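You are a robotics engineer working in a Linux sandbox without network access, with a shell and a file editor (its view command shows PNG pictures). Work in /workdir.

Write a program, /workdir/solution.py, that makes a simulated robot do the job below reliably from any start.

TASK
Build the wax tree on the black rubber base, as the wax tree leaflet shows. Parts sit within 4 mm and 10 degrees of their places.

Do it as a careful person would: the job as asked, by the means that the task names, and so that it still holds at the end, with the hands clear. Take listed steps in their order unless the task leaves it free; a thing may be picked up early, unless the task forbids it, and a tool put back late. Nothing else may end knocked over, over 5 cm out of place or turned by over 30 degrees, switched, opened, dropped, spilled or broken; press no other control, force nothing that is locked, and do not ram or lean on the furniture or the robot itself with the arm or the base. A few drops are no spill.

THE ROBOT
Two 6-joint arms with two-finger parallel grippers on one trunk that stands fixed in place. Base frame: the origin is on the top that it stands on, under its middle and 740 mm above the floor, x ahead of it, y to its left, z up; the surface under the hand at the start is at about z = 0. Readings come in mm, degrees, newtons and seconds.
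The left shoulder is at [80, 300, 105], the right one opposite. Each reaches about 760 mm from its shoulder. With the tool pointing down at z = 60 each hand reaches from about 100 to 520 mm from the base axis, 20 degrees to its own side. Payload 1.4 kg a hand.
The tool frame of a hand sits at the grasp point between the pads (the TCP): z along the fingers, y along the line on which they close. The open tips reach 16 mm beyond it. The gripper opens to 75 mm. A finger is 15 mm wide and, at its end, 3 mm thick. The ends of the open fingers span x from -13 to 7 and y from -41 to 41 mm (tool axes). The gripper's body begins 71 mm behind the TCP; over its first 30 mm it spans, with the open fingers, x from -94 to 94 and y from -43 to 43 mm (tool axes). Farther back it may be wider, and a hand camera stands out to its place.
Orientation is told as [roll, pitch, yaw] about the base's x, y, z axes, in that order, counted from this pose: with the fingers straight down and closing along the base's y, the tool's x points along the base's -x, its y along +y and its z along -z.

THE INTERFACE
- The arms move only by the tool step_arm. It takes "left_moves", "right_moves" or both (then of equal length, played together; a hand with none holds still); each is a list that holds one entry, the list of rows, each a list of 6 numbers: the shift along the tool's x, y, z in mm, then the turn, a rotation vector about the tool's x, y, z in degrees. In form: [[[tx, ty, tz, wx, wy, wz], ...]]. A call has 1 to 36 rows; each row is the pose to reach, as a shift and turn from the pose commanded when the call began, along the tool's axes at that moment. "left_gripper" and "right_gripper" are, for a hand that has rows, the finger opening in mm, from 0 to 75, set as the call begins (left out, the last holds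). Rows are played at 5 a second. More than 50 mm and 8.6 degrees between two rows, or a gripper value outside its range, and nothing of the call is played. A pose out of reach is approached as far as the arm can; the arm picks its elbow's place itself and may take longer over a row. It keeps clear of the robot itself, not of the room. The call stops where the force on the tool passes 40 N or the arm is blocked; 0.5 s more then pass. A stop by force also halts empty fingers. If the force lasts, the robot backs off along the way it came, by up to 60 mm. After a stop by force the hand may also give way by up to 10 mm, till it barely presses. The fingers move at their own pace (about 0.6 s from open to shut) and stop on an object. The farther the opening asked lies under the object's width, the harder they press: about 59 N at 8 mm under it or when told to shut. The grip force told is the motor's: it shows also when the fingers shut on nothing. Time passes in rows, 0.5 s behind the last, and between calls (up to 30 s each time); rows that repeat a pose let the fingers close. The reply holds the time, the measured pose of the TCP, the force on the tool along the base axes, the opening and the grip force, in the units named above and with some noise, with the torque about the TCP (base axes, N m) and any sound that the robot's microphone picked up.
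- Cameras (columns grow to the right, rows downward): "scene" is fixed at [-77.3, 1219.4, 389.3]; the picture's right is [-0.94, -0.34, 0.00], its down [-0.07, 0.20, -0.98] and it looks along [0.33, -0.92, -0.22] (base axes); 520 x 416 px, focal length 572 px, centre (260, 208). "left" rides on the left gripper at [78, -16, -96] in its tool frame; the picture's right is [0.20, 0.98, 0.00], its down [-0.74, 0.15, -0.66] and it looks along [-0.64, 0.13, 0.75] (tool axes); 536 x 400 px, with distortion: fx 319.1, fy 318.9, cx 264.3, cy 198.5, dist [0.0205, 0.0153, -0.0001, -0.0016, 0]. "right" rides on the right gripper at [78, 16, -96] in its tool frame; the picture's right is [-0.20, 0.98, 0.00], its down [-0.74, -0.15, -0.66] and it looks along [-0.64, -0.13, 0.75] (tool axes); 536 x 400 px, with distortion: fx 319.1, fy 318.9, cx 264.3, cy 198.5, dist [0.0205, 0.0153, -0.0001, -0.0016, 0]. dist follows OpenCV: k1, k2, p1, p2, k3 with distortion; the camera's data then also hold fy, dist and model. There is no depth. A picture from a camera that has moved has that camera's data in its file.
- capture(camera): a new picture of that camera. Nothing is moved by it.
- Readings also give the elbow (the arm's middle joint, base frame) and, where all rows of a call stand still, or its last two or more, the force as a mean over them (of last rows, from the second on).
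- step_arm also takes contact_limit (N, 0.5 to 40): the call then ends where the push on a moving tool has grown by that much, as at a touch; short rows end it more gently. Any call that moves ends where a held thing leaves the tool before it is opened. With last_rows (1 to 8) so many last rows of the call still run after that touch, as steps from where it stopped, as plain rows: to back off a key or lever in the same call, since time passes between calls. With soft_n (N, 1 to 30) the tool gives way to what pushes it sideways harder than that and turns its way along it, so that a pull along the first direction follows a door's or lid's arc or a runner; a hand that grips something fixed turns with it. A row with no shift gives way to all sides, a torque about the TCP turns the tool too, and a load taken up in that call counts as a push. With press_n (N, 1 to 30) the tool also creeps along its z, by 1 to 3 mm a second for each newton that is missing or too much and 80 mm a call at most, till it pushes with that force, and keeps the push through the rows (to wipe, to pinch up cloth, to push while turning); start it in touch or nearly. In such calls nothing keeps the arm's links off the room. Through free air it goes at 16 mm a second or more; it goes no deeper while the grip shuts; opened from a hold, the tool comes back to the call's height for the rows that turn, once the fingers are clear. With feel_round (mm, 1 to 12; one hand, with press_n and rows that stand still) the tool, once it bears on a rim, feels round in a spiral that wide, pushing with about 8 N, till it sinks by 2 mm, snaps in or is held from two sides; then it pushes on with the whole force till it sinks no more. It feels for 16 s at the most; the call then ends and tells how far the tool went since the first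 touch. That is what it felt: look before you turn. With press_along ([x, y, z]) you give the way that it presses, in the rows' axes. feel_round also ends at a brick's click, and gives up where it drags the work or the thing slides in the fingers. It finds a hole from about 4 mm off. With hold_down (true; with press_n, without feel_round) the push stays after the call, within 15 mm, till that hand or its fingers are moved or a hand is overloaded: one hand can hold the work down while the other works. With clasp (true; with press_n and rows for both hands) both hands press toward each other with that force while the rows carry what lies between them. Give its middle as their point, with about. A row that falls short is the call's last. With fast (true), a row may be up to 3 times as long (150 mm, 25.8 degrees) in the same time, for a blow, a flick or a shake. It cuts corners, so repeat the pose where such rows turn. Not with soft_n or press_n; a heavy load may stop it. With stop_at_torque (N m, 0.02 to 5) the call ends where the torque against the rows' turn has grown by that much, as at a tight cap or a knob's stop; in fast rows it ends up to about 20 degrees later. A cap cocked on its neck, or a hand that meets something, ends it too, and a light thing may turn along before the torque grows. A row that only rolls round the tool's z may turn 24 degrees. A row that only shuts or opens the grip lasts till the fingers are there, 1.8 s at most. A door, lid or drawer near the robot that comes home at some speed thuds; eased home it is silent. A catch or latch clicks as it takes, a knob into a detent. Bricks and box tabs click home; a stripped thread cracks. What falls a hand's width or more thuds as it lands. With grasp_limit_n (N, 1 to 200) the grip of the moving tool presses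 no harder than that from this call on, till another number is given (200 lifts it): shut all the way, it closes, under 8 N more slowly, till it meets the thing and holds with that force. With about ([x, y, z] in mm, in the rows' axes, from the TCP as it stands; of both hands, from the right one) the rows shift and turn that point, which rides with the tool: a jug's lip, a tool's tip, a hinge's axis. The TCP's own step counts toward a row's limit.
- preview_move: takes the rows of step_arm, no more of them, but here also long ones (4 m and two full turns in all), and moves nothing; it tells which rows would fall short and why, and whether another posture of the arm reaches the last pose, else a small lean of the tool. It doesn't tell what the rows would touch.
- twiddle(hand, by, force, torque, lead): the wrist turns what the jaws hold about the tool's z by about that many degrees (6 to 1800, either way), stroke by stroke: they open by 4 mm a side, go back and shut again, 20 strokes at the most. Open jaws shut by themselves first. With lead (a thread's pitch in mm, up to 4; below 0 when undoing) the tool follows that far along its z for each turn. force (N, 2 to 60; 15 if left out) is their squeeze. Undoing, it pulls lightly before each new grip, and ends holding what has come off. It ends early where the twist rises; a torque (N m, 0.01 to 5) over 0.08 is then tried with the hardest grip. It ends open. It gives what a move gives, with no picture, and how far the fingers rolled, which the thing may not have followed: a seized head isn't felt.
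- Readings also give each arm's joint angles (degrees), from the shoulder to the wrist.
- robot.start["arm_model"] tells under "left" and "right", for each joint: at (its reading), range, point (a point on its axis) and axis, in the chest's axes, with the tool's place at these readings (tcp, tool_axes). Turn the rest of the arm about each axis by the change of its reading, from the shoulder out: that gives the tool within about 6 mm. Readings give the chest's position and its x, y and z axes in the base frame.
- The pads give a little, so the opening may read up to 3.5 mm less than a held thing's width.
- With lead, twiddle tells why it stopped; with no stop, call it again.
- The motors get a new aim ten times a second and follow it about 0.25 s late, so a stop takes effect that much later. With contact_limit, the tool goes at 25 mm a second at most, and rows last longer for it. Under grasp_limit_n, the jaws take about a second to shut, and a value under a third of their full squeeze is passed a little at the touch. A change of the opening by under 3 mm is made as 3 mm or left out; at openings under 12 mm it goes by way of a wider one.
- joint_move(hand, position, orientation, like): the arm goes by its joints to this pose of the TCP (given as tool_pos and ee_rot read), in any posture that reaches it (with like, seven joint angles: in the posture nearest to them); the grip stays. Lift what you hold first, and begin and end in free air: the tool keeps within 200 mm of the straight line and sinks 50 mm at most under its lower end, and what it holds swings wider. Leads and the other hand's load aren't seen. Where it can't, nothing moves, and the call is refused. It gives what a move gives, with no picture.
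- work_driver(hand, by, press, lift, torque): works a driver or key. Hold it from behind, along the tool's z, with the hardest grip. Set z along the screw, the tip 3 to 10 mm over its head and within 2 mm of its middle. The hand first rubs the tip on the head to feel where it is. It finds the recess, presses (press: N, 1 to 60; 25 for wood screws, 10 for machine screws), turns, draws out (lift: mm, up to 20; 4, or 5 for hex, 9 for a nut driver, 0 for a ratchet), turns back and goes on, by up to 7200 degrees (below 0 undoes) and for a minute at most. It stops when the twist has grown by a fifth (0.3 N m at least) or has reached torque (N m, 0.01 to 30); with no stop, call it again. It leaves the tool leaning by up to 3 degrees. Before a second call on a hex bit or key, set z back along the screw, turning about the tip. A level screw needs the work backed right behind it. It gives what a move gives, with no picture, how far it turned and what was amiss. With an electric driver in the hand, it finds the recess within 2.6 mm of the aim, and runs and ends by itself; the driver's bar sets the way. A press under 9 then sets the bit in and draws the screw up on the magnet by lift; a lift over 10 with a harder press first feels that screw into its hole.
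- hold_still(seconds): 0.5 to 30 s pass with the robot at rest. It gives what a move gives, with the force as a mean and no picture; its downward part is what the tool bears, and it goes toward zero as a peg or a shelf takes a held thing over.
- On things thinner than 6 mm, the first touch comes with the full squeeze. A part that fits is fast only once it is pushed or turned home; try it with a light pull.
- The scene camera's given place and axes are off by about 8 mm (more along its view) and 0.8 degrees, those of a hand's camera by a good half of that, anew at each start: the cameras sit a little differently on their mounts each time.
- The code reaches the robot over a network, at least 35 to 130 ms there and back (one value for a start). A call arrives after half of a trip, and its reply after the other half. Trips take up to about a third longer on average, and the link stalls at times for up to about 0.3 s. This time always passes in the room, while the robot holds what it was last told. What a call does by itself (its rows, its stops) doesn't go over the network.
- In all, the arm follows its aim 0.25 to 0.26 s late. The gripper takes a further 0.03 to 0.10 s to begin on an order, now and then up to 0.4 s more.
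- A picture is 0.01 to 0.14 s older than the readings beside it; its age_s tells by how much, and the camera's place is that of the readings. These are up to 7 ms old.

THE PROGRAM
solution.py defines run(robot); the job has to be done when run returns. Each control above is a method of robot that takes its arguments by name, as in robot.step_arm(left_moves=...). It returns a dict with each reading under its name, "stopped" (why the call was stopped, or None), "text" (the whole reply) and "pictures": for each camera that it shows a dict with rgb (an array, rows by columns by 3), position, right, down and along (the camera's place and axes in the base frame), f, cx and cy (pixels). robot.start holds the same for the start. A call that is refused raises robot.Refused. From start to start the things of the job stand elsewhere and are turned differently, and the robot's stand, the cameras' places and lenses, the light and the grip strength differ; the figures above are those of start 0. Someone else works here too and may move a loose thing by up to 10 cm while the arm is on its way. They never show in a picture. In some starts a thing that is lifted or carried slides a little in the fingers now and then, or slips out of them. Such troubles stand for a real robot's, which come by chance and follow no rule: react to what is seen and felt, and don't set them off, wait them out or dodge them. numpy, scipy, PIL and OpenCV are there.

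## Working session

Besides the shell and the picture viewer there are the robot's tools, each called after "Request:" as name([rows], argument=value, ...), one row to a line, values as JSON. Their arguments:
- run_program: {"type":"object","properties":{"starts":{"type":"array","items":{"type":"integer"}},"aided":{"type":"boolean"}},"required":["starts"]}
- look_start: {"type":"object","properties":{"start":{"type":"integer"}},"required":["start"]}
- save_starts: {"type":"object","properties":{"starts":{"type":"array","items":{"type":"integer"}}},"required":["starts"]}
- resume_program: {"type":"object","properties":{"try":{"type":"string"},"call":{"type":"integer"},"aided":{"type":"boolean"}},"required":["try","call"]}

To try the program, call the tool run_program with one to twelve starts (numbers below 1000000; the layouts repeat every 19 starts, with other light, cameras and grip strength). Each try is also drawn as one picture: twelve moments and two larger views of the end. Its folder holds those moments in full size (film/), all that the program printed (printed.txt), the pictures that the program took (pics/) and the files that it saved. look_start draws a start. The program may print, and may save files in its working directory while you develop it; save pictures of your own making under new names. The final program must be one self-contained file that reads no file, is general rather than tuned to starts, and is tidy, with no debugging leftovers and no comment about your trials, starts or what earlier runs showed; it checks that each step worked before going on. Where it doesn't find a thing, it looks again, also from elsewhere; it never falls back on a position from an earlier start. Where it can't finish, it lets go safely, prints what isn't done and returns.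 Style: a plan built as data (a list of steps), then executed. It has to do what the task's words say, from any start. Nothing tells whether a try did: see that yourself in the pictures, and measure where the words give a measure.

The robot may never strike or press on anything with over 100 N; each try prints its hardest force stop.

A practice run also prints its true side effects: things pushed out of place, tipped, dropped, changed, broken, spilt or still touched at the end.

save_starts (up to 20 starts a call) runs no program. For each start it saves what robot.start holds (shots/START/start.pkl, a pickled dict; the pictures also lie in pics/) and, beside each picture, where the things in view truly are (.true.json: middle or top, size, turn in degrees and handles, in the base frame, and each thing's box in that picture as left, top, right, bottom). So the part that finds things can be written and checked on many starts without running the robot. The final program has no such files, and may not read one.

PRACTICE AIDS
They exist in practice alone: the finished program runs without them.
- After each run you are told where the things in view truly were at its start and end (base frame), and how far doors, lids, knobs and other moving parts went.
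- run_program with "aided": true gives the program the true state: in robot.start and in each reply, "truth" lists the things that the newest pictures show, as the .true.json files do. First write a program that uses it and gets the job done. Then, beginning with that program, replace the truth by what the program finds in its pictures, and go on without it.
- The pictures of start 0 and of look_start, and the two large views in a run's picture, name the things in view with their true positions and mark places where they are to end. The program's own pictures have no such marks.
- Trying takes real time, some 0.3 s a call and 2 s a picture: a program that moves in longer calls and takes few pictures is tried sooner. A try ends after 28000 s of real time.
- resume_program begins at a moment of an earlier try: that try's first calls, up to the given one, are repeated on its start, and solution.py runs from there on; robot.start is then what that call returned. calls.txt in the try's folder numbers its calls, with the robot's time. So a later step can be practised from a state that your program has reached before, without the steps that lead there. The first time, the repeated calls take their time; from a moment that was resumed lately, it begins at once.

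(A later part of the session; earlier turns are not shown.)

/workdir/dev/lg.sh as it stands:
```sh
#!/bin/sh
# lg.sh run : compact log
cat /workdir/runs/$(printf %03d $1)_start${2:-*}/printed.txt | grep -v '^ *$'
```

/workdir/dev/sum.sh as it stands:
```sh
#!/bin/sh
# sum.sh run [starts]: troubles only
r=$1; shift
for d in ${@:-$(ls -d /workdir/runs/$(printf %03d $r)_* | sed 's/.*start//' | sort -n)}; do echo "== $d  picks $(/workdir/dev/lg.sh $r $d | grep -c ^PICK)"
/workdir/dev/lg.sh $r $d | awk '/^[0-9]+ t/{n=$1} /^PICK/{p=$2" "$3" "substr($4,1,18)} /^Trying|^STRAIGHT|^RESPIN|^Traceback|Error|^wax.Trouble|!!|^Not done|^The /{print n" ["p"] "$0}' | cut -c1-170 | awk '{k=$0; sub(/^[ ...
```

Request:
run_program(starts=[55,56,57,58,59,60,61,62,63,64,65,66], aided=true)

```text
start 55: the program ran to its end; ended at 989 s after 921 calls; force stops 0; side effects: none; picture: runs/041_start55/film.png
truly, at the start (base frame, mm): rubber sprue base middle [339.0, -37.0, 13.0], turned -96.0 degrees; wax sprue button middle [147.0, -43.0, 21.0], turned -138.0 degrees; wax runner wheel middle [251.0, 301.0, 29.0], turned -81.0 degrees; wax ring pattern middle [268.0, -273.0, 24.0], turned -92.0 degrees; wax ring pattern middle [314.0, -274.0, 24.0], turned -92.0 degrees; wax ring pattern middle [360.0, -276.0, 24.0], turned -92.0 degrees; wax ring pattern middle [406.0, -277.0, 24.0], turned -92.0 degrees; wax ring pattern middle [452.0, -279.0, 24.0], turned -92.0 degrees; wax runner wheel middle [452.0, -37.0, 29.0], turned -175.0 degrees; wax crescent pattern middle [270.0, -223.0, 20.0], turned -92.0 degrees; wax crescent pattern middle [316.0, -224.0, 20.0], turned -92.0 degrees; wax crescent pattern middle [362.0, -226.0, 20.0], turned -92.0 degrees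; wax crescent pattern middle [408.0, -227.0, 20.0], turned -92.0 degrees; wax crescent pattern middle [454.0, -229.0, 20.0], turned -92.0 degrees; wax runner wheel middle [444.0, 302.0, 29.0], turned -14.0 degrees; wax drop pattern middle [344.0, 118.0, 24.0], turned -75.0 degrees
truly, at the end (base frame, mm): rubber sprue base middle [339.0, -37.0, 13.0], turned -96.0 degrees; wax runner wheel middle [337.0, -39.0, 66.0], turned -35.0 degrees; wax ring pattern middle [357.0, -60.0, 60.0], turned -140.0 degrees; wax ring pattern middle [309.0, -28.0, 60.0], turned -107.0 degrees; wax runner wheel middle [339.0, -34.0, 158.0], turned -179.0 degrees; wax crescent pattern middle [369.0, -29.0, 102.0], turned -68.0 degrees; wax crescent pattern middle [309.0, -27.0, 102.0], turned -105.0 degrees; wax runner wheel middle [337.0, -39.0, 112.0], turned -37.0 degrees; wax drop pattern middle [357.0, -62.0, 151.0], turned -141.0 degrees; wax drop pattern middle [309.0, -27.0, 151.0], turned -107.0 degrees; wax drop pattern middle [321.0, -62.0, 151.0], turned -34.0 degrees; wax drop pattern middle [368.0, -25.0, 151.0], turned -73.0 degrees; wax drop pattern middle [338.0, -6.0, 151.0], turned 0.0 degrees; wax star pattern middle [339.0, -37.0, 199.0], turned -35.0 degrees; pronged bar middle [350.0, -374.0, 9.0], turned 0.0 degrees; wide pattern board middle [363.0, -251.0, 7.0], turned -92.0 degrees

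start 56: the program ran to its end; ended at 1064 s after 928 calls; force stops 0; side effects: none; picture: runs/041_start56/film.png
truly, at the start (base frame, mm): rubber sprue base middle [381.0, -15.0, 13.0], turned 25.0 degrees; wax sprue button middle [220.0, -135.0, 21.0], turned -86.0 degrees; wax ring pattern middle [280.0, -227.0, 24.0], turned -84.0 degrees; wax ring pattern middle [326.0, -222.0, 24.0], turned -84.0 degrees; wax ring pattern middle [372.0, -217.0, 24.0], turned -84.0 degrees; wax ring pattern middle [418.0, -212.0, 24.0], turned -84.0 degrees; wax ring pattern middle [463.0, -207.0, 24.0], turned -84.0 degrees; wax runner wheel middle [382.0, 280.0, 29.0], turned -87.0 degrees; wax crescent pattern middle [275.0, -177.0, 20.0], turned -84.0 degrees; wax crescent pattern middle [321.0, -172.0, 20.0], turned -84.0 degrees; wax crescent pattern middle [366.0, -167.0, 20.0], turned -84.0 degrees; wax crescent pattern middle [412.0, -162.0, 20.0], turned -84.0 degrees; wax crescent pattern middle [458.0, -157.0, 20.0], turned -84.0 degrees; wax runner wheel middle [550.0, 281.0, 29.0], turned 168.0 degrees; wax drop pattern middle [237.0, 114.0, 24.0], turned -86.0 degrees; wax drop pattern middle [283.0, 117.0, 24.0], turned -86.0 degrees
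truly, at the end (base frame, mm): rubber sprue base middle [381.0, -15.0, 13.0], turned 25.0 degrees; wax sprue button middle [380.0, -15.0, 28.0], turned -27.0 degrees; wax runner wheel middle [380.0, -12.0, 112.0], turned 177.0 degrees; wax ring pattern middle [411.0, -6.0, 60.0], turned -80.0 degrees; wax ring pattern middle [361.0, -39.0, 60.0], turned 141.0 degrees; wax ring pattern middle [396.0, -42.0, 60.0], turned -145.0 degrees; wax runner wheel middle [380.0, -12.0, 66.0], turned 177.0 degrees; wax crescent pattern middle [410.0, -7.0, 102.0], turned -72.0 degrees; wax crescent pattern middle [360.0, -39.0, 102.0], turned 142.0 degrees; wax crescent pattern middle [397.0, -41.0, 102.0], turned 28.0 degrees; wax runner wheel middle [383.0, -14.0, 158.0], turned 105.0 degrees; wax drop pattern middle [410.0, -7.0, 151.0], turned -76.0 degrees; wax drop pattern middle [397.0, -41.0, 151.0], turned -144.0 degrees; wax drop pattern middle [361.0, -41.0, 151.0], turned -43.0 degrees; wax star pattern middle [380.0, -15.0, 199.0], turned 140.0 degrees; pronged bar middle [350.0, -374.0, 9.0], turned 0.0 degrees

start 57: the program ran to its end; ended at 999 s after 862 calls; force stops 0; side effects: none; picture: runs/041_start57/film.png
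truly, at the start (base frame, mm): rubber sprue base middle [385.0, 41.0, 13.0], turned 142.0 degrees; wax sprue button middle [147.0, 178.0, 21.0], turned -57.0 degrees; wax runner wheel middle [281.0, 267.0, 29.0], turned -57.0 degrees; wax ring pattern middle [292.0, -172.0, 24.0], turned -96.0 degrees; wax ring pattern middle [338.0, -177.0, 24.0], turned -96.0 degrees; wax ring pattern middle [384.0, -181.0, 24.0], turned -96.0 degrees; wax ring pattern middle [430.0, -186.0, 24.0], turned -96.0 degrees; wax ring pattern middle [475.0, -190.0, 24.0], turned -96.0 degrees; wax runner wheel middle [416.0, 433.0, 29.0], turned -86.0 degrees; wax crescent pattern middle [297.0, -122.0, 20.0], turned -96.0 degrees; wax crescent pattern middle [343.0, -127.0, 20.0], turned -96.0 degrees; wax crescent pattern middle [389.0, -132.0, 20.0], turned -96.0 degrees; wax crescent pattern middle [435.0, -136.0, 20.0], turned -96.0 degrees; wax crescent pattern middle [480.0, -141.0, 20.0], turned -96.0 degrees; wax runner wheel middle [419.0, 335.0, 29.0], turned -81.0 degrees; wax drop pattern middle [244.0, 166.0, 24.0], turned -87.0 degrees
truly, at the end (base frame, mm): rubber sprue base middle [385.0, 41.0, 13.0], turned 142.0 degrees; wax runner wheel middle [383.0, 39.0, 66.0], turned -33.0 degrees; wax ring pattern middle [383.0, 72.0, 60.0], turned -176.0 degrees; wax ring pattern middle [368.0, 15.0, 60.0], turned 146.0 degrees; wax ring pattern middle [404.0, 17.0, 60.0], turned -141.0 degrees; wax ring pattern middle [355.0, 47.0, 60.0], turned -101.0 degrees; wax runner wheel middle [384.0, 44.0, 158.0], turned -176.0 degrees; wax crescent pattern middle [367.0, 15.0, 102.0], turned 148.0 degrees; wax crescent pattern middle [404.0, 17.0, 102.0], turned -138.0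 degrees; wax crescent pattern middle [354.0, 49.0, 102.0], turned -104.0 degrees; wax runner wheel middle [381.0, 42.0, 112.0], turned -105.0 degrees; wax drop pattern middle [404.0, 18.0, 151.0], turned -140.0 degrees; wax drop pattern middle [354.0, 49.0, 151.0], turned -104.0 degrees; wax drop pattern middle [413.0, 53.0, 151.0], turned -68.0 degrees; wax drop pattern middle [367.0, 15.0, 151.0], turned -32.0 degrees; wax drop pattern middle [382.0, 72.0, 151.0], turned 4.0 degrees

start 58: the program ran to its end; ended at 993 s after 970 calls; force stops 0; side effects: none; picture: runs/041_start58/film.png
truly, at the start (base frame, mm): rubber sprue base middle [365.0, 10.0, 13.0], turned -90.0 degrees; wax sprue button middle [408.0, 95.0, 21.0], turned 163.0 degrees; wax runner wheel middle [198.0, 305.0, 29.0], turned -34.0 degrees; wax ring pattern middle [182.0, -194.0, 24.0], turned -82.0 degrees; wax ring pattern middle [228.0, -188.0, 24.0], turned -82.0 degrees; wax ring pattern middle [273.0, -182.0, 24.0], turned -82.0 degrees; wax ring pattern middle [319.0, -176.0, 24.0], turned -82.0 degrees; wax ring pattern middle [364.0, -170.0, 24.0], turned -82.0 degrees; wax runner wheel middle [154.0, 172.0, 29.0], turned -49.0 degrees; wax crescent pattern middle [175.0, -145.0, 20.0], turned -82.0 degrees; wax crescent pattern middle [221.0, -138.0, 20.0], turned -82.0 degrees; wax crescent pattern middle [267.0, -132.0, 20.0], turned -82.0 degrees; wax crescent pattern middle [312.0, -126.0, 20.0], turned -82.0 degrees; wax crescent pattern middle [358.0, -120.0, 20.0], turned -82.0 degrees; wax runner wheel middle [327.0, 329.0, 29.0], turned 153.0 degrees; wax drop pattern middle [258.0, 176.0, 24.0], turned -94.0 degrees
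truly, at the end (base frame, mm): rubber sprue base middle [365.0, 10.0, 13.0], turned -90.0 degrees; wax runner wheel middle [367.0, 9.0, 158.0], turned 47.0 degrees; wax ring pattern middle [334.0, 14.0, 60.0], turned -97.0 degrees; wax ring pattern middle [352.0, -18.0, 60.0], turned 155.0 degrees; wax runner wheel middle [367.0, 9.0, 112.0], turned 48.0 degrees; wax crescent pattern middle [352.0, -18.0, 102.0], turned 156.0 degrees; wax crescent pattern middle [388.0, -10.0, 102.0], turned -130.0 degrees; wax crescent pattern middle [334.0, 13.0, 102.0], turned -94.0 degrees; wax runner wheel middle [367.0, 8.0, 66.0], turned 47.0 degrees; wax drop pattern middle [388.0, -9.0, 151.0], turned -129.0 degrees; wax drop pattern middle [393.0, 24.0, 151.0], turned -57.0 degrees; wax drop pattern middle [351.0, -17.0, 151.0], turned -27.0 degrees; wax drop pattern middle [333.0, 14.0, 151.0], turned -98.0 degrees; wax drop pattern middle [359.0, 41.0, 151.0], turned 13.0 degrees; wax star pattern middle [365.0, 11.0, 199.0], turned 47.0 degrees; pronged bar middle [350.0, -324.0, 9.0], turned 0.0 degrees

start 59: the program ran to its end; ended at 1260 s after 970 calls; force stops 0; side effects: none; picture: runs/041_start59/film.png
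truly, at the start (base frame, mm): rubber sprue base middle [375.0, 365.0, 13.0], turned 49.0 degrees; wax sprue button middle [103.0, 146.0, 21.0], turned 23.0 degrees; wax ring pattern middle [282.0, 132.0, 24.0], turned -83.0 degrees; wax ring pattern middle [327.0, 137.0, 24.0], turned -83.0 degrees; wax ring pattern middle [373.0, 143.0, 24.0], turned -83.0 degrees; wax ring pattern middle [419.0, 148.0, 24.0], turned -83.0 degrees; wax ring pattern middle [464.0, 153.0, 24.0], turned -83.0 degrees; wax runner wheel middle [295.0, 592.0, 29.0], turned -88.0 degrees; wax crescent pattern middle [276.0, 182.0, 20.0], turned -83.0 degrees; wax crescent pattern middle [322.0, 187.0, 20.0], turned -83.0 degrees; wax crescent pattern middle [367.0, 192.0, 20.0], turned -83.0 degrees; wax crescent pattern middle [413.0, 198.0, 20.0], turned -83.0 degrees; wax crescent pattern middle [459.0, 203.0, 20.0], turned -83.0 degrees; wax runner wheel middle [416.0, 628.0, 29.0], turned -83.0 degrees; wax drop pattern middle [283.0, 492.0, 24.0], turned -90.0 degrees; wax drop pattern middle [329.0, 492.0, 24.0], turned -90.0 degrees
truly, at the end (base frame, mm): rubber sprue base middle [375.0, 365.0, 13.0], turned 49.0 degrees; wax runner wheel middle [375.0, 362.0, 66.0], turned 7.0 degrees; wax ring pattern middle [378.0, 334.0, 60.0], turned 9.0 degrees; wax ring pattern middle [346.0, 352.0, 60.0], turned -64.0 degrees; wax runner wheel middle [372.0, 367.0, 112.0], turned -137.0 degrees; wax crescent pattern middle [347.0, 352.0, 102.0], turned 118.0 degrees; wax crescent pattern middle [377.0, 333.0, 102.0], turned 12.0 degrees; wax runner wheel middle [373.0, 367.0, 158.0], turned -136.0 degrees; wax drop pattern middle [389.0, 392.0, 151.0], turned 152.0 degrees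; wax drop pattern middle [404.0, 359.0, 151.0], turned 80.0 degrees; wax drop pattern middle [347.0, 351.0, 151.0], turned -62.0 degrees; wax drop pattern middle [377.0, 333.0, 151.0], turned -171.0 degrees; wax star pattern middle [375.0, 365.0, 199.0], turned 7.0 degrees; copper hook middle [238.0, -290.0, 38.0], turned -90.0 degrees; copper hook middle [238.0, -230.0, 38.0], turned -90.0 degrees; hook block middle [225.0, -260.0, 10.0], turned -90.0 degrees

start 60: the program ran to its end; ended at 1059 s after 922 calls; force stops 0; side effects: none; picture: runs/041_start60/film.png
truly, at the start (base frame, mm): rubber sprue base middle [374.0, -38.0, 13.0], turned -166.0 degrees; wax ring pattern middle [209.0, -282.0, 24.0], turned -82.0 degrees; wax ring pattern middle [254.0, -275.0, 24.0], turned -82.0 degrees; wax ring pattern middle [300.0, -269.0, 24.0], turned -82.0 degrees; wax ring pattern middle [345.0, -262.0, 24.0], turned -82.0 degrees; wax ring pattern middle [391.0, -255.0, 24.0], turned -82.0 degrees; wax runner wheel middle [371.0, 263.0, 29.0], turned 75.0 degrees; wax crescent pattern middle [201.0, -233.0, 20.0], turned -82.0 degrees; wax crescent pattern middle [247.0, -226.0, 20.0], turned -82.0 degrees; wax crescent pattern middle [292.0, -219.0, 20.0], turned -82.0 degrees; wax crescent pattern middle [338.0, -212.0, 20.0], turned -82.0 degrees; wax crescent pattern middle [383.0, -206.0, 20.0], turned -82.0 degrees; wax runner wheel middle [535.0, 275.0, 29.0], turned -109.0 degrees; wax drop pattern middle [260.0, 85.0, 24.0], turned -92.0 degrees; wax drop pattern middle [306.0, 83.0, 24.0], turned -92.0 degrees; wax drop pattern middle [352.0, 81.0, 24.0], turned -92.0 degrees
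truly, at the end (base frame, mm): rubber sprue base middle [375.0, -38.0, 13.0], turned -166.0 degrees; wax sprue button middle [375.0, -38.0, 28.0], turned 141.0 degrees; wax runner wheel middle [374.0, -34.0, 158.0], turned 176.0 degrees; wax ring pattern middle [346.0, -26.0, 60.0], turned -113.0 degrees; wax ring pattern middle [405.0, -31.0, 60.0], turned 104.0 degrees; wax ring pattern middle [355.0, -61.0, 60.0], turned -41.0 degrees; wax ring pattern middle [391.0, -64.0, 60.0], turned 31.0 degrees; wax runner wheel middle [378.0, -37.0, 66.0], turned 104.0 degrees; wax crescent pattern middle [405.0, -32.0, 102.0], turned -77.0 degrees; wax crescent pattern middle [352.0, -60.0, 102.0], turned 141.0 degrees; wax crescent pattern middle [390.0, -64.0, 102.0], turned -147.0 degrees; wax runner wheel middle [375.0, -34.0, 112.0], turned 173.0 degrees; wax drop pattern middle [392.0, -62.0, 151.0], turned -144.0 degrees; wax drop pattern middle [405.0, -30.0, 151.0], turned -79.0 degrees; wax drop pattern middle [347.0, -25.0, 151.0], turned -112.0 degrees; wax drop pattern middle [354.0, -61.0, 151.0], turned -42.0 degrees

start 61: the program ran to its end; ended at 1279 s after 974 calls; force stops 0; side effects: none; picture: runs/041_start61/film.png
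truly, at the start (base frame, mm): rubber sprue base middle [373.0, 230.0, 13.0], turned 76.0 degrees; wax sprue button middle [322.0, 585.0, 21.0], turned 32.0 degrees; wax runner wheel middle [32.0, 469.0, 29.0], turned -107.0 degrees; wax ring pattern middle [247.0, 29.0, 24.0], turned -82.0 degrees; wax ring pattern middle [293.0, 35.0, 24.0], turned -82.0 degrees; wax ring pattern middle [339.0, 42.0, 24.0], turned -82.0 degrees; wax ring pattern middle [384.0, 48.0, 24.0], turned -82.0 degrees; wax ring pattern middle [430.0, 54.0, 24.0], turned -82.0 degrees; wax runner wheel middle [312.0, 513.0, 29.0], turned -99.0 degrees; wax crescent pattern middle [241.0, 79.0, 20.0], turned -82.0 degrees; wax crescent pattern middle [286.0, 85.0, 20.0], turned -82.0 degrees; wax crescent pattern middle [332.0, 91.0, 20.0], turned -82.0 degrees; wax crescent pattern middle [377.0, 97.0, 20.0], turned -82.0 degrees; wax crescent pattern middle [423.0, 104.0, 20.0], turned -82.0 degrees; wax runner wheel middle [449.0, 561.0, 29.0], turned 12.0 degrees; wax drop pattern middle [210.0, 395.0, 24.0], turned -100.0 degrees
truly, at the end (base frame, mm): wax runner wheel middle [372.0, 228.0, 158.0], turned -17.0 degrees; wax drop pattern middle [366.0, 201.0, 151.0], turned 166.0 degrees; wax drop pattern middle [397.0, 249.0, 151.0], turned 125.0 degrees; wax drop pattern middle [398.0, 213.0, 151.0], turned -125.0 degrees; wax star pattern middle [373.0, 231.0, 199.0], turned 164.0 degrees; copper hook middle [238.0, -330.0, 38.0], turned -90.0 degrees; copper hook middle [238.0, -390.0, 38.0], turned -90.0 degrees; sprue block middle [225.0, 270.0, 9.0], turned -90.0 degrees; hook block middle [225.0, -360.0, 10.0], turned -90.0 degrees; narrow pattern board middle [258.0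, 387.0, 7.0], turned -100.0 degrees; plating rack frame middle [390.0, -360.0, 108.0], turned -90.0 degrees; pronged bar middle [350.0, -186.0, 9.0], turned 0.0 degrees; pronged bar middle [350.0, -130.0, 9.0], turned 0.0 degrees; wide pattern board middle [336.0, 66.0, 7.0], turned -83.0 degrees; pronged bar middle [350.0, -74.0, 9.0], turned 0.0 degrees; slotted stock block middle [350.0, -593.0, 7.0], turned -90.0 degrees

start 62: the program ran to its end; ended at 2081 s after 1966 calls; force stops 0; side effects: none; picture: runs/041_start62/film.png
truly, at the start (base frame, mm): rubber sprue base middle [339.0, -26.0, 13.0], turned 97.0 degrees; wax sprue button middle [128.0, -169.0, 21.0], turned 70.0 degrees; wax runner wheel middle [152.0, 191.0, 29.0], turned 18.0 degrees; wax ring pattern middle [257.0, -242.0, 24.0], turned -90.0 degrees; wax ring pattern middle [303.0, -242.0, 24.0], turned -90.0 degrees; wax ring pattern middle [349.0, -242.0, 24.0], turned -90.0 degrees; wax ring pattern middle [395.0, -242.0, 24.0], turned -90.0 degrees; wax ring pattern middle [441.0, -243.0, 24.0], turned -90.0 degrees; wax runner wheel middle [285.0, 278.0, 29.0], turned -67.0 degrees; wax crescent pattern middle [304.0, -192.0, 20.0], turned -90.0 degrees; wax crescent pattern middle [350.0, -192.0, 20.0], turned -90.0 degrees; wax crescent pattern middle [396.0, -192.0, 20.0], turned -90.0 degrees; wax crescent pattern middle [442.0, -193.0, 20.0], turned -90.0 degrees; wax runner wheel middle [489.0, 296.0, 29.0], turned -104.0 degrees; wax drop pattern middle [249.0, 126.0, 24.0], turned -89.0 degrees; wax drop pattern middle [433.0, 128.0, 24.0], turned -89.0 degrees
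truly, at the end (base frame, mm): rubber sprue base middle [339.0, -26.0, 13.0], turned 97.0 degrees; wax sprue button middle [339.0, -26.0, 28.0], turned 110.0 degrees; wax runner wheel middle [152.0, 191.0, 29.0], turned 18.0 degrees; wax ring pattern middle [321.0, -51.0, 60.0], turned 149.0 degrees; wax ring pattern middle [368.0, -17.0, 60.0], turned 106.0 degrees; wax ring pattern middle [339.0, 4.0, 60.0], turned 178.0 degrees; wax ring pattern middle [358.0, -52.0, 60.0], turned -137.0 degrees; wax ring pattern middle [307.0, -19.0, 60.0], turned -110.0 degrees; wax runner wheel middle [337.0, -29.0, 112.0], turned -34.0 degrees; wax crescent pattern middle [338.0, 5.0, 102.0], turned -178.0 degrees; wax crescent pattern middle [369.0, -16.0, 102.0], turned -69.0 degrees; wax crescent pattern middle [321.0, -52.0, 102.0], turned 146.0 degrees; wax crescent pattern middle [357.0, -51.0, 102.0], turned -138.0 degrees; wax crescent pattern middle [310.0, -18.0, 102.0], turned -103.0 degrees; wax runner wheel middle [339.0, -23.0, 66.0], turned -177.0 degrees; wax drop pattern middle [249.0, 126.0, 24.0], turned -89.0 degrees

start 63: the program ran to its end; ended at 1268 s after 1063 calls; force stops 0; side effects: none; picture: runs/041_start63/film.png
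truly, at the start (base frame, mm): rubber sprue base middle [356.0, 237.0, 13.0], turned -124.0 degrees; wax runner wheel middle [128.0, 481.0, 29.0], turned 130.0 degrees; wax ring pattern middle [170.0, 29.0, 24.0], turned -80.0 degrees; wax ring pattern middle [216.0, 37.0, 24.0], turned -80.0 degrees; wax ring pattern middle [261.0, 45.0, 24.0], turned -80.0 degrees; wax ring pattern middle [306.0, 53.0, 24.0], turned -80.0 degrees; wax ring pattern middle [352.0, 61.0, 24.0], turned -80.0 degrees; wax runner wheel middle [345.0, 567.0, 29.0], turned -156.0 degrees; wax crescent pattern middle [162.0, 79.0, 20.0], turned -80.0 degrees; wax crescent pattern middle [207.0, 87.0, 20.0], turned -80.0 degrees; wax crescent pattern middle [253.0, 94.0, 20.0], turned -80.0 degrees; wax crescent pattern middle [298.0, 102.0, 20.0], turned -80.0 degrees; wax crescent pattern middle [343.0, 110.0, 20.0], turned -80.0 degrees; wax runner wheel middle [476.0, 535.0, 29.0], turned -129.0 degrees; wax drop pattern middle [227.0, 383.0, 24.0], turned -93.0 degrees; wax drop pattern middle [319.0, 378.0, 24.0], turned -93.0 degrees
truly, at the end (base frame, mm): rubber sprue base middle [356.0, 237.0, 13.0], turned -124.0 degrees; wax runner wheel middle [359.0, 237.0, 66.0], turned 95.0 degrees; wax ring pattern middle [368.0, 208.0, 60.0], turned 23.0 degrees; wax ring pattern middle [332.0, 216.0, 60.0], turned -47.0 degrees; wax ring pattern middle [329.0, 254.0, 60.0], turned 64.0 degrees; wax runner wheel middle [356.0, 240.0, 112.0], turned 169.0 degrees; wax crescent pattern middle [333.0, 215.0, 102.0], turned -45.0 degrees; wax crescent pattern middle [362.0, 267.0, 102.0], turned -9.0 degrees; wax crescent pattern middle [386.0, 241.0, 102.0], turned -85.0 degrees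; wax crescent pattern middle [369.0, 208.0, 102.0], turned 27.0 degrees; wax crescent pattern middle [328.0, 252.0, 102.0], turned -119.0 degrees; wax runner wheel middle [357.0, 240.0, 158.0], turned 169.0 degrees; wax drop pattern middle [329.0, 252.0, 151.0], turned -119.0 degrees; wax drop pattern middle [386.0, 241.0, 151.0], turned 97.0 degrees; wax drop pattern middle [333.0, 215.0, 151.0], turned -46.0 degrees; wax drop pattern middle [361.0, 267.0, 151.0], turned -13.0 degrees

start 64: the program ran to its end; ended at 1790 s after 1558 calls; force stops 0; side effects: none; picture: runs/041_start64/film.png
truly, at the start (base frame, mm): wax runner wheel middle [215.0, 347.0, 29.0], turned 37.0 degrees; wax runner wheel middle [400.0, 88.0, 29.0], turned -83.0 degrees; wax runner wheel middle [476.0, 370.0, 29.0], turned -112.0 degrees; wax drop pattern middle [217.0, 230.0, 24.0], turned -100.0 degrees; wax drop pattern middle [262.0, 222.0, 24.0], turned -100.0 degrees; wax drop pattern middle [307.0, 214.0, 24.0], turned -100.0 degrees; wax drop pattern middle [353.0, 207.0, 24.0], turned -100.0 degrees; wax drop pattern middle [398.0, 199.0, 24.0], turned -100.0 degrees; wax star pattern middle [328.0, 299.0, 24.0], turned -15.0 degrees; pronged bar middle [300.0, -330.0, 9.0], turned 0.0 degrees; pronged bar middle [300.0, -274.0, 9.0], turned 0.0 degrees; narrow pattern board middle [307.0, 214.0, 7.0], turned -100.0 degrees; pronged bar middle [300.0, -386.0, 9.0], turned 0.0 degrees; wide pattern board middle [280.0, -91.0, 7.0], turned -72.0 degrees; plating rack frame middle [340.0, -560.0, 108.0], turned -90.0 degrees; wax tree leaflet middle [555.0, 42.0, 133.0], turned -89.0 degrees
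truly, at the end (base frame, mm): rubber sprue base middle [290.0, 70.0, 13.0], turned -90.0 degrees; wax runner wheel middle [292.0, 69.0, 66.0], turned 69.0 degrees; wax runner wheel middle [287.0, 69.0, 112.0], turned -75.0 degrees; wax runner wheel middle [288.0, 72.0, 158.0], turned -147.0 degrees; wax drop pattern middle [273.0, 96.0, 151.0], turned -142.0 degrees; wax drop pattern middle [319.0, 60.0, 151.0], turned -112.0 degrees; wax drop pattern middle [288.0, 39.0, 151.0], turned -3.0 degrees; wax drop pattern middle [308.0, 96.0, 151.0], turned -38.0 degrees; wax star pattern middle [290.0, 70.0, 199.0], turned -42.0 degrees; pronged bar middle [300.0, -330.0, 9.0], turned 0.0 degrees; pronged bar middle [300.0, -274.0, 9.0], turned 0.0 degrees; pronged bar middle [300.0, -386.0, 9.0], turned 0.0 degrees; narrow pattern board middle [311.0, 214.0, 7.0], turned -100.0 degrees; wide pattern board middle [281.0, -91.0, 7.0], turned -72.0 degrees; sprue block middle [175.0, 70.0, 9.0], turned -90.0 degrees; hook block middle [175.0, -560.0, 10.0], turned -90.0 degrees

start 65: the program ran to its end; ended at 1261 s after 1005 calls; force stops 0; side effects: none; picture: runs/041_start65/film.png
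truly, at the start (base frame, mm): rubber sprue base middle [377.0, 256.0, 13.0], turned 135.0 degrees; wax sprue button middle [214.0, 349.0, 21.0], turned -143.0 degrees; wax runner wheel middle [358.0, 563.0, 29.0], turned -80.0 degrees; wax ring pattern middle [220.0, 48.0, 24.0], turned -101.0 degrees; wax ring pattern middle [265.0, 39.0, 24.0], turned -101.0 degrees; wax ring pattern middle [311.0, 31.0, 24.0], turned -101.0 degrees; wax runner wheel middle [140.0, 556.0, 29.0], turned -177.0 degrees; wax crescent pattern middle [184.0, 105.0, 20.0], turned -101.0 degrees; wax crescent pattern middle [229.0, 97.0, 20.0], turned -101.0 degrees; wax crescent pattern middle [275.0, 88.0, 20.0], turned -101.0 degrees; wax crescent pattern middle [320.0, 80.0, 20.0], turned -101.0 degrees; wax runner wheel middle [497.0, 541.0, 29.0], turned -14.0 degrees; wax drop pattern middle [260.0, 413.0, 24.0], turned -89.0 degrees; wax drop pattern middle [306.0, 414.0, 24.0], turned -89.0 degrees; wax drop pattern middle [352.0, 416.0, 24.0], turned -89.0 degrees; wax drop pattern middle [398.0, 417.0, 24.0], turned -89.0 degrees
truly, at the end (base frame, mm): rubber sprue base middle [377.0, 256.0, 13.0], turned 135.0 degrees; wax sprue button middle [376.0, 256.0, 28.0], turned -125.0 degrees; wax runner wheel middle [373.0, 257.0, 112.0], turned -112.0 degrees; wax ring pattern middle [348.0, 265.0, 60.0], turned 72.0 degrees; wax ring pattern middle [406.0, 263.0, 60.0], turned -79.0 degrees; wax ring pattern middle [378.0, 287.0, 60.0], turned -6.0 degrees; wax ring pattern middle [357.0, 232.0, 60.0], turned -40.0 degrees; wax runner wheel middle [378.0, 253.0, 66.0], turned 32.0 degrees; wax crescent pattern middle [358.0, 232.0, 102.0], turned -38.0 degrees; wax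 crescent pattern middle [348.0, 268.0, 102.0], turned 72.0 degrees; wax crescent pattern middle [406.0, 264.0, 102.0], turned -78.0 degrees; wax crescent pattern middle [393.0, 230.0, 102.0], turned 35.0 degrees; wax crescent pattern middle [378.0, 287.0, 102.0], turned -7.0 degrees; wax runner wheel middle [375.0, 254.0, 158.0], turned -40.0 degrees; wax drop pattern middle [406.0, 262.0, 151.0], turned 104.0 degrees; wax drop pattern middle [348.0, 268.0, 151.0], turned -113.0 degrees

start 66: the program ran to its end; ended at 1679 s after 1185 calls; force stops 0; side effects: none; picture: runs/041_start66/film.png
truly, at the start (base frame, mm): rubber sprue base middle [349.0, 256.0, 13.0], turned 74.0 degrees; wax sprue button middle [271.0, 239.0, 9.0], turned -104.0 degrees; wax runner wheel middle [137.0, 475.0, 29.0], turned 146.0 degrees; wax ring pattern middle [271.0, 60.0, 24.0], turned -90.0 degrees; wax ring pattern middle [317.0, 60.0, 24.0], turned -90.0 degrees; wax ring pattern middle [363.0, 61.0, 24.0], turned -90.0 degrees; wax ring pattern middle [409.0, 61.0, 24.0], turned -90.0 degrees; wax ring pattern middle [455.0, 61.0, 24.0], turned -90.0 degrees; wax crescent pattern middle [271.0, 110.0, 20.0], turned -90.0 degrees; wax crescent pattern middle [317.0, 110.0, 20.0], turned -90.0 degrees; wax crescent pattern middle [363.0, 111.0, 20.0], turned -90.0 degrees; wax crescent pattern middle [409.0, 111.0, 20.0], turned -90.0 degrees; wax crescent pattern middle [455.0, 111.0, 20.0], turned -90.0 degrees; wax runner wheel middle [413.0, 585.0, 29.0], turned 151.0 degrees; wax drop pattern middle [248.0, 388.0, 24.0], turned -83.0 degrees; wax drop pattern middle [294.0, 393.0, 24.0], turned -83.0 degrees
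truly, at the end (base frame, mm): rubber sprue base middle [349.0, 256.0, 13.0], turned 74.0 degrees; wax runner wheel middle [347.0, 254.0, 112.0], turned -40.0 degrees; wax ring pattern middle [380.0, 261.0, 60.0], turned -77.0 degrees; wax ring pattern middle [351.0, 285.0, 60.0], turned 8.0 degrees; wax ring pattern middle [364.0, 228.0, 60.0], turned 35.0 degrees; wax ring pattern middle [330.0, 232.0, 60.0], turned -37.0 degrees; wax ring pattern middle [321.0, 270.0, 60.0], turned 62.0 degrees; wax runner wheel middle [346.0, 257.0, 66.0], turned -113.0 degrees; wax crescent pattern middle [366.0, 231.0, 102.0], turned 36.0 degrees; wax crescent pattern middle [379.0, 264.0, 102.0], turned 106.0 degrees; wax crescent pattern middle [320.0, 268.0, 102.0], turned 69.0 degrees; wax crescent pattern middle [329.0, 233.0, 102.0], turned -40.0 degrees; wax crescent pattern middle [352.0, 286.0, 102.0], turned -7.0 degrees; wax runner wheel middle [352.0, 257.0, 158.0], turned 102.0 degrees; wax drop pattern middle [381.0, 262.0, 151.0], turned 103.0 degrees; wax drop pattern middle [351.0, 288.0, 151.0], turned -6.0 degrees
```

```bash
cd /workdir; sh dev/sum.sh 41 | grep -v -E 'joints allow|stops so far' | cut -c1-220
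```

```text
== 55  picks 20
919 [873 left star(198.3,189.5,0] The wax tree stands as the leaflet shows it.
TREE bu -0/0 | wh -1/0 | ri +3/5 +1/0 +1/1 -0/0 +1/0 | wh -1/0 | cr +2/8 -0/0 +4/8 +2/0 +4/1 | wh -0/0 | dr +1/0 +2/0 -1/7 -0/0 +0/0 | st +1/0
== 56  picks 21
567 [552 right crescent(402.7,-16]    !! 569 step_arm {'stopped': 'stopped in row 8 (right hand): the held thing left the tool; the commanded pose is now the measured one
567 [552 right crescent(402.7,-16] Trying again: the right arm was stopped: stopped in row 8 (right hand): the held thing left the tool; the commanded pose is now the mea
925 [886 left star(185.0,-192.5,] The wax tree stands as the leaflet shows it.
TREE bu +0/0 | wh -1/0 | ri -1/8 -0/0 +2/6 -4/8 +5/8 | wh +0/0 | cr -1/0 +1/0 -5/0 +3/0 -1/0 | wh +0/0 | dr -3/8 +4/0 -0/0 -1/1 -1/0 | st -1/0
== 57  picks 20
859 [816 left star(347.4,342.4,0] The wax tree stands as the leaflet shows it.
TREE bu +0/0 | wh -1/0 | ri -1/0 +1/0 -1/1 +3/7 -1/0 | wh -0/0 | cr +1/0 +3/0 -1/0 +1/8 +1/0 | wh +0/0 | dr +0/1 -3/1 +0/0 -0/0 +0/0 | st -1/0
== 58  picks 20
967 [921 right star(365.8,-291.4,] The wax tree stands as the leaflet shows it.
TREE bu -0/0 | wh +2/0 | ri -1/0 -1/0 +1/0 +2/0 -4/0 | wh +1/0 | cr +2/8 +3/0 +1/0 -1/0 +2/0 | wh -0/0 | dr +2/7 +4/7 +3/0 -2/4 -1/0 | st -0/0
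== 59  picks 20
964 [920 left star(238.2,60.9,0.] The wax tree stands as the leaflet shows it.
TREE bu -0/0 | wh +0/0 | ri +3/0 +1/0 -0/1 -1/0 +1/1 | wh -0/0 | cr +3/0 +4/8 +1/6 -1/0 -0/0 | wh +1/0 | dr +2/0 +0/6 -1/4 +0/0 +4/6 | st -0/0
== 60  picks 20
920 [855 right star(266.2,10.0,0.] The wax tree stands as the leaflet shows it.
TREE bu +0/0 | wh +2/0 | ri -1/0 -0/0 -1/1 -0/0 -1/0 | wh -3/0 | cr +4/8 +4/8 +4/1 +2/0 +0/0 | wh -0/0 | dr -2/1 +4/6 -2/0 +1/0 +1/6 | st -1/0
== 61  picks 20
970 [920 left star(152.6,178.1,0] The wax tree stands as the leaflet shows it.
TREE bu -0/0 | wh +2/0 | ri +1/0 +2/0 +4/0 +2/0 +1/0 | wh +0/0 | cr -0/1 +0/1 -0/0 -0/0 +3/2 | wh +1/1 | dr +2/4 +2/0 -2/4 +2/0 -0/0 | st +4/0
== 62  picks 35
90 [87 left wheel(273.8,280.8,] Trying again: the wheel is not where it should be.
108 [94 left wheel(478.9,297.0,]    !! 109 step_arm {'stopped': 'stopped in row 8 (left hand): the held thing left the tool; the commanded pose is now the measured one', 
108 [94 left wheel(478.9,297.0,] Trying again: the left arm was stopped: stopped in row 8 (left hand): the held thing left the tool; the commanded pose is now the measure
248 [223 right ring(288.9,-240.2,]    !! 250 step_arm {'stopped': 'stopped in row 4 (right hand): the held thing left the tool; the commanded pose is now the measured one
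248 [223 right ring(288.9,-240.2,] Trying again: the right arm was stopped: stopped in row 4 (right hand): the held thing left the tool; the commanded pose is now the mea
287 [279 right ring(131.9,-102.2,]    !! 288 ["right hand out of reach, approached as far as the arm can: row 2 (row 2: the arm would meet the robot's body; short by 13.0
287 [279 right ring(131.9,-102.2,] Trying again: the right arm fell short.
294 [292 right ring(132.2,-101.7,]    !! 295 ["right hand out of reach, approached as far as the arm can: row 4 (row 4: the arm would meet the robot's body; short by 7.0 
296 [292 right ring(132.2,-101.7,]    !! 297 ["right hand out of reach, approached as far as the arm can: row 1 (row 1: the arm would meet the robot's body; short by 5.0 
296 [292 right ring(132.2,-101.7,] Trying again: the right arm fell short.
596 [565 left wheel(196.2,305.5,] RESPIN 598 ring [-7.67  2.24 -0.86]
647 [565 left wheel(196.2,305.5,] Trying again: the left hand does not come to rest at its goal.
   x3
1174 [1140 right crescent(336.0,-19]    !! 1175 ['right hand out of reach, approached as far as the arm can: row 1 (row 1: the arm would meet the other arm; short by 8.0 
1177 [1140 right crescent(336.0,-19]    !! 1178 ['right hand out of reach, approached as far as the arm can: row 1 (row 1: the arm would meet the other arm; short by 6.0 
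1180 [1140 right crescent(336.0,-19]    !! 1181 ['right hand out of reach, approached as far as the arm can: row 1 (row 1: the arm would meet the other arm; short by 4.0 
1188 [1140 right crescent(336.0,-19]    !! 1189 ['right hand out of reach, approached as far as the arm can: row 1 (row 1: the arm would meet the other arm; short by 5.0 
1191 [1140 right crescent(336.0,-19]    !! 1192 ['right hand out of reach, approached as far as the arm can: row 1 (row 1: the arm would meet the other arm; short by 6.0 
1194 [1140 right crescent(336.0,-19]    !! 1195 ['right hand out of reach, approached as far as the arm can: row 1 (row 1: the arm would meet the other arm; short by 5.0 
1202 [1140 right crescent(336.0,-19]    !! 1203 ['right hand out of reach, approached as far as the arm can: row 1 (row 1: the arm would meet the other arm; short by 7.0 
1205 [1140 right crescent(336.0,-19]    !! 1206 ['right hand out of reach, approached as far as the arm can: row 1 (row 1: the arm would meet the other arm; short by 7.0 
1208 [1140 right crescent(336.0,-19]    !! 1209 ['right hand out of reach, approached as far as the arm can: row 1 (row 1: the arm would meet the other arm; short by 5.0 
1216 [1140 right crescent(336.0,-19]    !! 1217 ['right hand out of reach, approached as far as the arm can: row 1 (row 1: the arm would meet the other arm; short by 5.0 
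1219 [1140 right crescent(336.0,-19]    !! 1220 ['right hand out of reach, approached as far as the arm can: row 1 (row 1: the arm would meet the other arm; short by 15.0
1222 [1140 right crescent(336.0,-19]    !! 1223 ['right hand out of reach, approached as far as the arm can: row 1 (row 1: the arm would meet the other arm; short by 16.0
1225 [1140 right crescent(336.0,-19]    !! 1226 ['right hand out of reach, approached as far as the arm can: row 1 (row 1: the arm would meet the other arm; short by 18.0
1228 [1140 right crescent(336.0,-19]    !! 1229 ['right hand out of reach, approached as far as the arm can: row 1 (row 1: the arm would meet the other arm; short by 22.0
1231 [1140 right crescent(336.0,-19]    !! 1232 ['right hand out of reach, approached as far as the arm can: row 1 (row 1: the arm would meet the other arm; short by 21.0
1234 [1140 right crescent(336.0,-19]    !! 1235 ['right hand out of reach, approached as far as the arm can: row 1 (row 1: the arm would meet the other arm; short by 20.0
1237 [1140 right crescent(336.0,-19]    !! 1238 ['right hand out of reach, approached as far as the arm can: row 1 (row 1: the arm would meet the other arm; short by 21.0
1240 [1140 right crescent(336.0,-19]    !! 1241 ['right hand out of reach, approached as far as the arm can: row 1 (row 1: the arm would meet the other arm; short by 21.0
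1243 [1140 right crescent(336.0,-19]    !! 1244 ['right hand out of reach, approached as far as the arm can: row 1 (row 1: the arm would meet the other arm; short by 22.0
1246 [1140 right crescent(336.0,-19]    !! 1247 ['right hand out of reach, approached as far as the arm can: row 1 (row 1: the arm would meet the other arm; short by 22.0
1249 [1140 right crescent(336.0,-19]    !! 1250 ['right hand out of reach, approached as far as the arm can: row 1 (row 1: the arm would meet the other arm; short by 23.0
1252 [1140 right crescent(336.0,-19]    !! 1253 ['right hand out of reach, approached as far as the arm can: row 1 (row 1: the arm would meet the other arm; short by 21.0
1255 [1140 right crescent(336.0,-19]    !! 1256 ['right hand out of reach, approached as far as the arm can: row 1 (row 1: the arm would meet the other arm; short by 20.0
1258 [1140 right crescent(336.0,-19]    !! 1259 ['right hand out of reach, approached as far as the arm can: row 1 (row 1: the arm would meet the other arm; short by 21.0
1261 [1140 right crescent(336.0,-19]    !! 1262 ['right hand out of reach, approached as far as the arm can: row 1 (row 1: the arm would meet the other arm; short by 21.0
1264 [1140 right crescent(336.0,-19]    !! 1265 ['right hand out of reach, approached as far as the arm can: row 1 (row 1: the arm would meet the other arm; short by 23.0
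1267 [1140 right crescent(336.0,-19]    !! 1268 ['right hand out of reach, approached as far as the arm can: row 1 (row 1: the arm would meet the other arm; short by 12.0
1270 [1140 right crescent(336.0,-19]    !! 1271 ['right hand out of reach, approached as far as the arm can: row 1 (row 1: the arm would meet the other arm; short by 6.0 
1273 [1140 right crescent(336.0,-19]    !! 1274 ['right hand out of reach, approached as far as the arm can: row 1 (row 1: the arm would meet the other arm; short by 5.0 
1279 [1140 right crescent(336.0,-19] Trying again: the crescent does not find its seat.
1292 [1140 right crescent(336.0,-19]    !! 1293 ['right hand out of reach, approached as far as the arm can: row 2 (row 2: the arm would meet the other arm; short by 8.0 
1295 [1140 right crescent(336.0,-19]    !! 1296 ['right hand out of reach, approached as far as the arm can: row 1 (row 1: the arm would meet the other arm; short by 7.0 
1298 [1140 right crescent(336.0,-19]    !! 1299 ['right hand out of reach, approached as far as the arm can: row 1 (row 1: the arm would meet the other arm; short by 5.0 
1301 [1140 right crescent(336.0,-19]    !! 1302 ['right hand out of reach, approached as far as the arm can: row 1 (row 1: the arm would meet the other arm; short by 6.0 
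1304 [1140 right crescent(336.0,-19]    !! 1305 ['right hand out of reach, approached as far as the arm can: row 1 (row 1: the arm would meet the other arm; short by 6.0 
1307 [1140 right crescent(336.0,-19]    !! 1308 ['right hand out of reach, approached as far as the arm can: row 1 (row 1: the arm would meet the other arm; short by 6.0 
1310 [1140 right crescent(336.0,-19] Trying again: the right hand does not come to rest at its goal.
   x2
1357 [1353 right crescent(129.9,-10] Trying again: the crescent is not in sight.
1380 [1363 right crescent(127.5,-11] Trying again: the fingers did not close on the crescent.
   x2
1415 [1415 right crescent(101.3,-10] Trying again: the right arm has no free way.
1439 [1417 right crescent(101.1,-10] Trying again: the crescent sits badly in the hand.
1494 [1451 right crescent(137.8,-13] Trying again: the right hand does not come to rest at its goal.
   x9
1824 [1723 right crescent(137.6,-14]    !! 1825 step_arm {'stopped': 'stopped in row 5 (right hand): the held thing left the tool; the commanded pose is now the measured 
1824 [1723 right crescent(137.6,-14] Trying again: the right arm was stopped: stopped in row 5 (right hand): the held thing left the tool; the commanded pose is now the m
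1832 [1723 right crescent(137.6,-14] STRAIGHTEN 1832 wheel [ 0.54 -0.24  0.18 -4.72]
1861 [1832 right wheel(324.8,-23.8,] STRAIGHTENED 1861 wheel [ 0.21 -0.3   0.4   0.03]
1963 [1861 right crescent(150.3,-13] Not done: set the third wheel on the second.
1963 [1861 right crescent(150.3,-13] Not done: set the drops into the third wheel.
1963 [1861 right crescent(150.3,-13] Not done: set the star on top.
TREE bu +0/1 | wh +3/0 | ri -3/7 +3/7 +2/7 -3/8 -6/7 | wh +0/0 | cr +4/0 +1/0 -0/5 +3/0
== 63  picks 22
315 [300 left ring(241.1,42.5,5.]    !! 316 step_arm {'stopped': 'stopped in row 7 (left hand): the held thing left the tool; the commanded pose is now the measured one',
315 [300 left ring(241.1,42.5,5.] Trying again: the left arm was stopped: stopped in row 7 (left hand): the held thing left the tool; the commanded pose is now the measur
1058 [1010 left star(319.1,458.7,0] The wax tree stands as the leaflet shows it.
TREE bu +0/0 | wh +0/0 | ri +1/0 -1/0 -1/0 +2/1 +5/8 | wh +2/0 | cr +2/0 +2/0 -2/0 +2/2 -0/0 | wh +2/0 | dr +1/0 -1/3 +0/0 -1/1 +0/0 | st -0/0
== 64  picks 41
863 [836 left drop(358.9,201.1,5]    !! 865 step_arm {'stopped': 'stopped in row 7 (left hand): the held thing left the tool; the commanded pose is now the measured one',
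863 [836 left drop(358.9,201.1,5] Trying again: the left arm was stopped: stopped in row 7 (left hand): the held thing left the tool; the commanded pose is now the measur
875 [873 left drop(343.4,177.8,8] Trying again: the drop is not where it should be.
1185 [1161 left drop(326.4,367.4,5]    !! 1186 step_arm {'stopped': 'stopped in row 8 (left hand): the held thing left the tool; the commanded pose is now the measured on
1185 [1161 left drop(326.4,367.4,5] Trying again: the left arm was stopped: stopped in row 8 (left hand): the held thing left the tool; the commanded pose is now the meas
1218 [1193 left drop(261.2,57.9,13]    !! moved 1219 narrow pattern board [308. 214.   7.] [311. 214.   7.]
1258 [1244 left drop(324.7,363.1,2]    !! 1259 step_arm {'stopped': 'stopped in row 4 (left hand): the held thing left the tool; the commanded pose is now the measured on
1258 [1244 left drop(324.7,363.1,2] Trying again: the left arm was stopped: stopped in row 4 (left hand): the held thing left the tool; the commanded pose is now the meas
1281 [1265 left drop(318.2,362.4,3] Trying again: the fingers did not close on the drop.
1372 [1316 left drop(257.4,323.0,3] STRAIGHTEN 1372 drop [0.15 0.09 2.46 9.28]
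1384 [1372 right drop(274.3,92.1,13] STRAIGHTENED 1384 drop [ 0.33 -0.38  7.27  4.82]
1462 [1436 left star(291.0,66.4,17] STRAIGHTEN 1462 drop [ 0.48 -0.25  7.27  9.74]
1494 [1462 left drop(260.6,59.0,13] STRAIGHTENED 1494 drop [ 0.45 -0.48  6.22  0.37]
1556 [1494 left star(306.4,318.4,-] The wax tree stands as the leaflet shows it.
TREE bu -0/0 | wh -3/0 | ri +5/8 -2/0 +1/0 -1/0 +2/0 | wh -0/0 | cr +0/0 +2/0 +1/0 -0/0 -5/0 | wh +0/0 | dr -1/0 -0/0 +1/6 +4/0 -0/8 | st -3/0
== 65  picks 21
355 [318 left ring(170.8,55.5,5.] STRAIGHTEN 355 ring [  0.67  -0.51   1.25 -10.53]
376 [355 left ring(348.9,235.4,4] STRAIGHTENED 376 ring [ 0.2  -0.68  0.53  0.43]
1000 [947 left star(165.3,401.0,0] The wax tree stands as the leaflet shows it.
TREE bu -0/0 | wh -1/0 | ri -1/1 +5/8 +1/0 +3/0 -3/1 | wh +1/1 | cr +1/6 +3/0 -2/0 -3/1 +4/0 | wh +0/0 | dr +1/4 +1/5 +3/2 +9/4(b3.2 h-1.6) -0/0 | st -0/0
== 66  picks 28
477 [467 left wheel(160.3,102.2,]    !! 478 step_arm {'stopped': 'stopped in row 6 (left hand): the held thing left the tool; the commanded pose is now the measured one',
477 [467 left wheel(160.3,102.2,] Trying again: the left arm was stopped: stopped in row 6 (left hand): the held thing left the tool; the commanded pose is now the measur
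1107 [1103 left drop(352.2,291.0,1] Trying again: the drop is not where it should be.
1122 [1112 left star(218.2,490.2,0]    !! 1123 step_arm {'stopped': 'stopped in row 7 (left hand): the held thing left the tool; the commanded pose is now the measured on
1122 [1112 left star(218.2,490.2,0] Trying again: the left arm was stopped: stopped in row 7 (left hand): the held thing left the tool; the commanded pose is now the meas
1181 [1129 left star(222.3,493.7,0] Not done: set the rings into the first wheel.
TREE bu +0/0 | wh -1/1 | ri +5/9 +4/8 -0/7 +13/8 -5/7 | wh +2/1 | cr +2/0 -3/7 +1/0 +1/2 +4/8 | wh +1/1 | dr -1/7 +1/7 +1/6 +4/9 +1/7 | st +2/0
```

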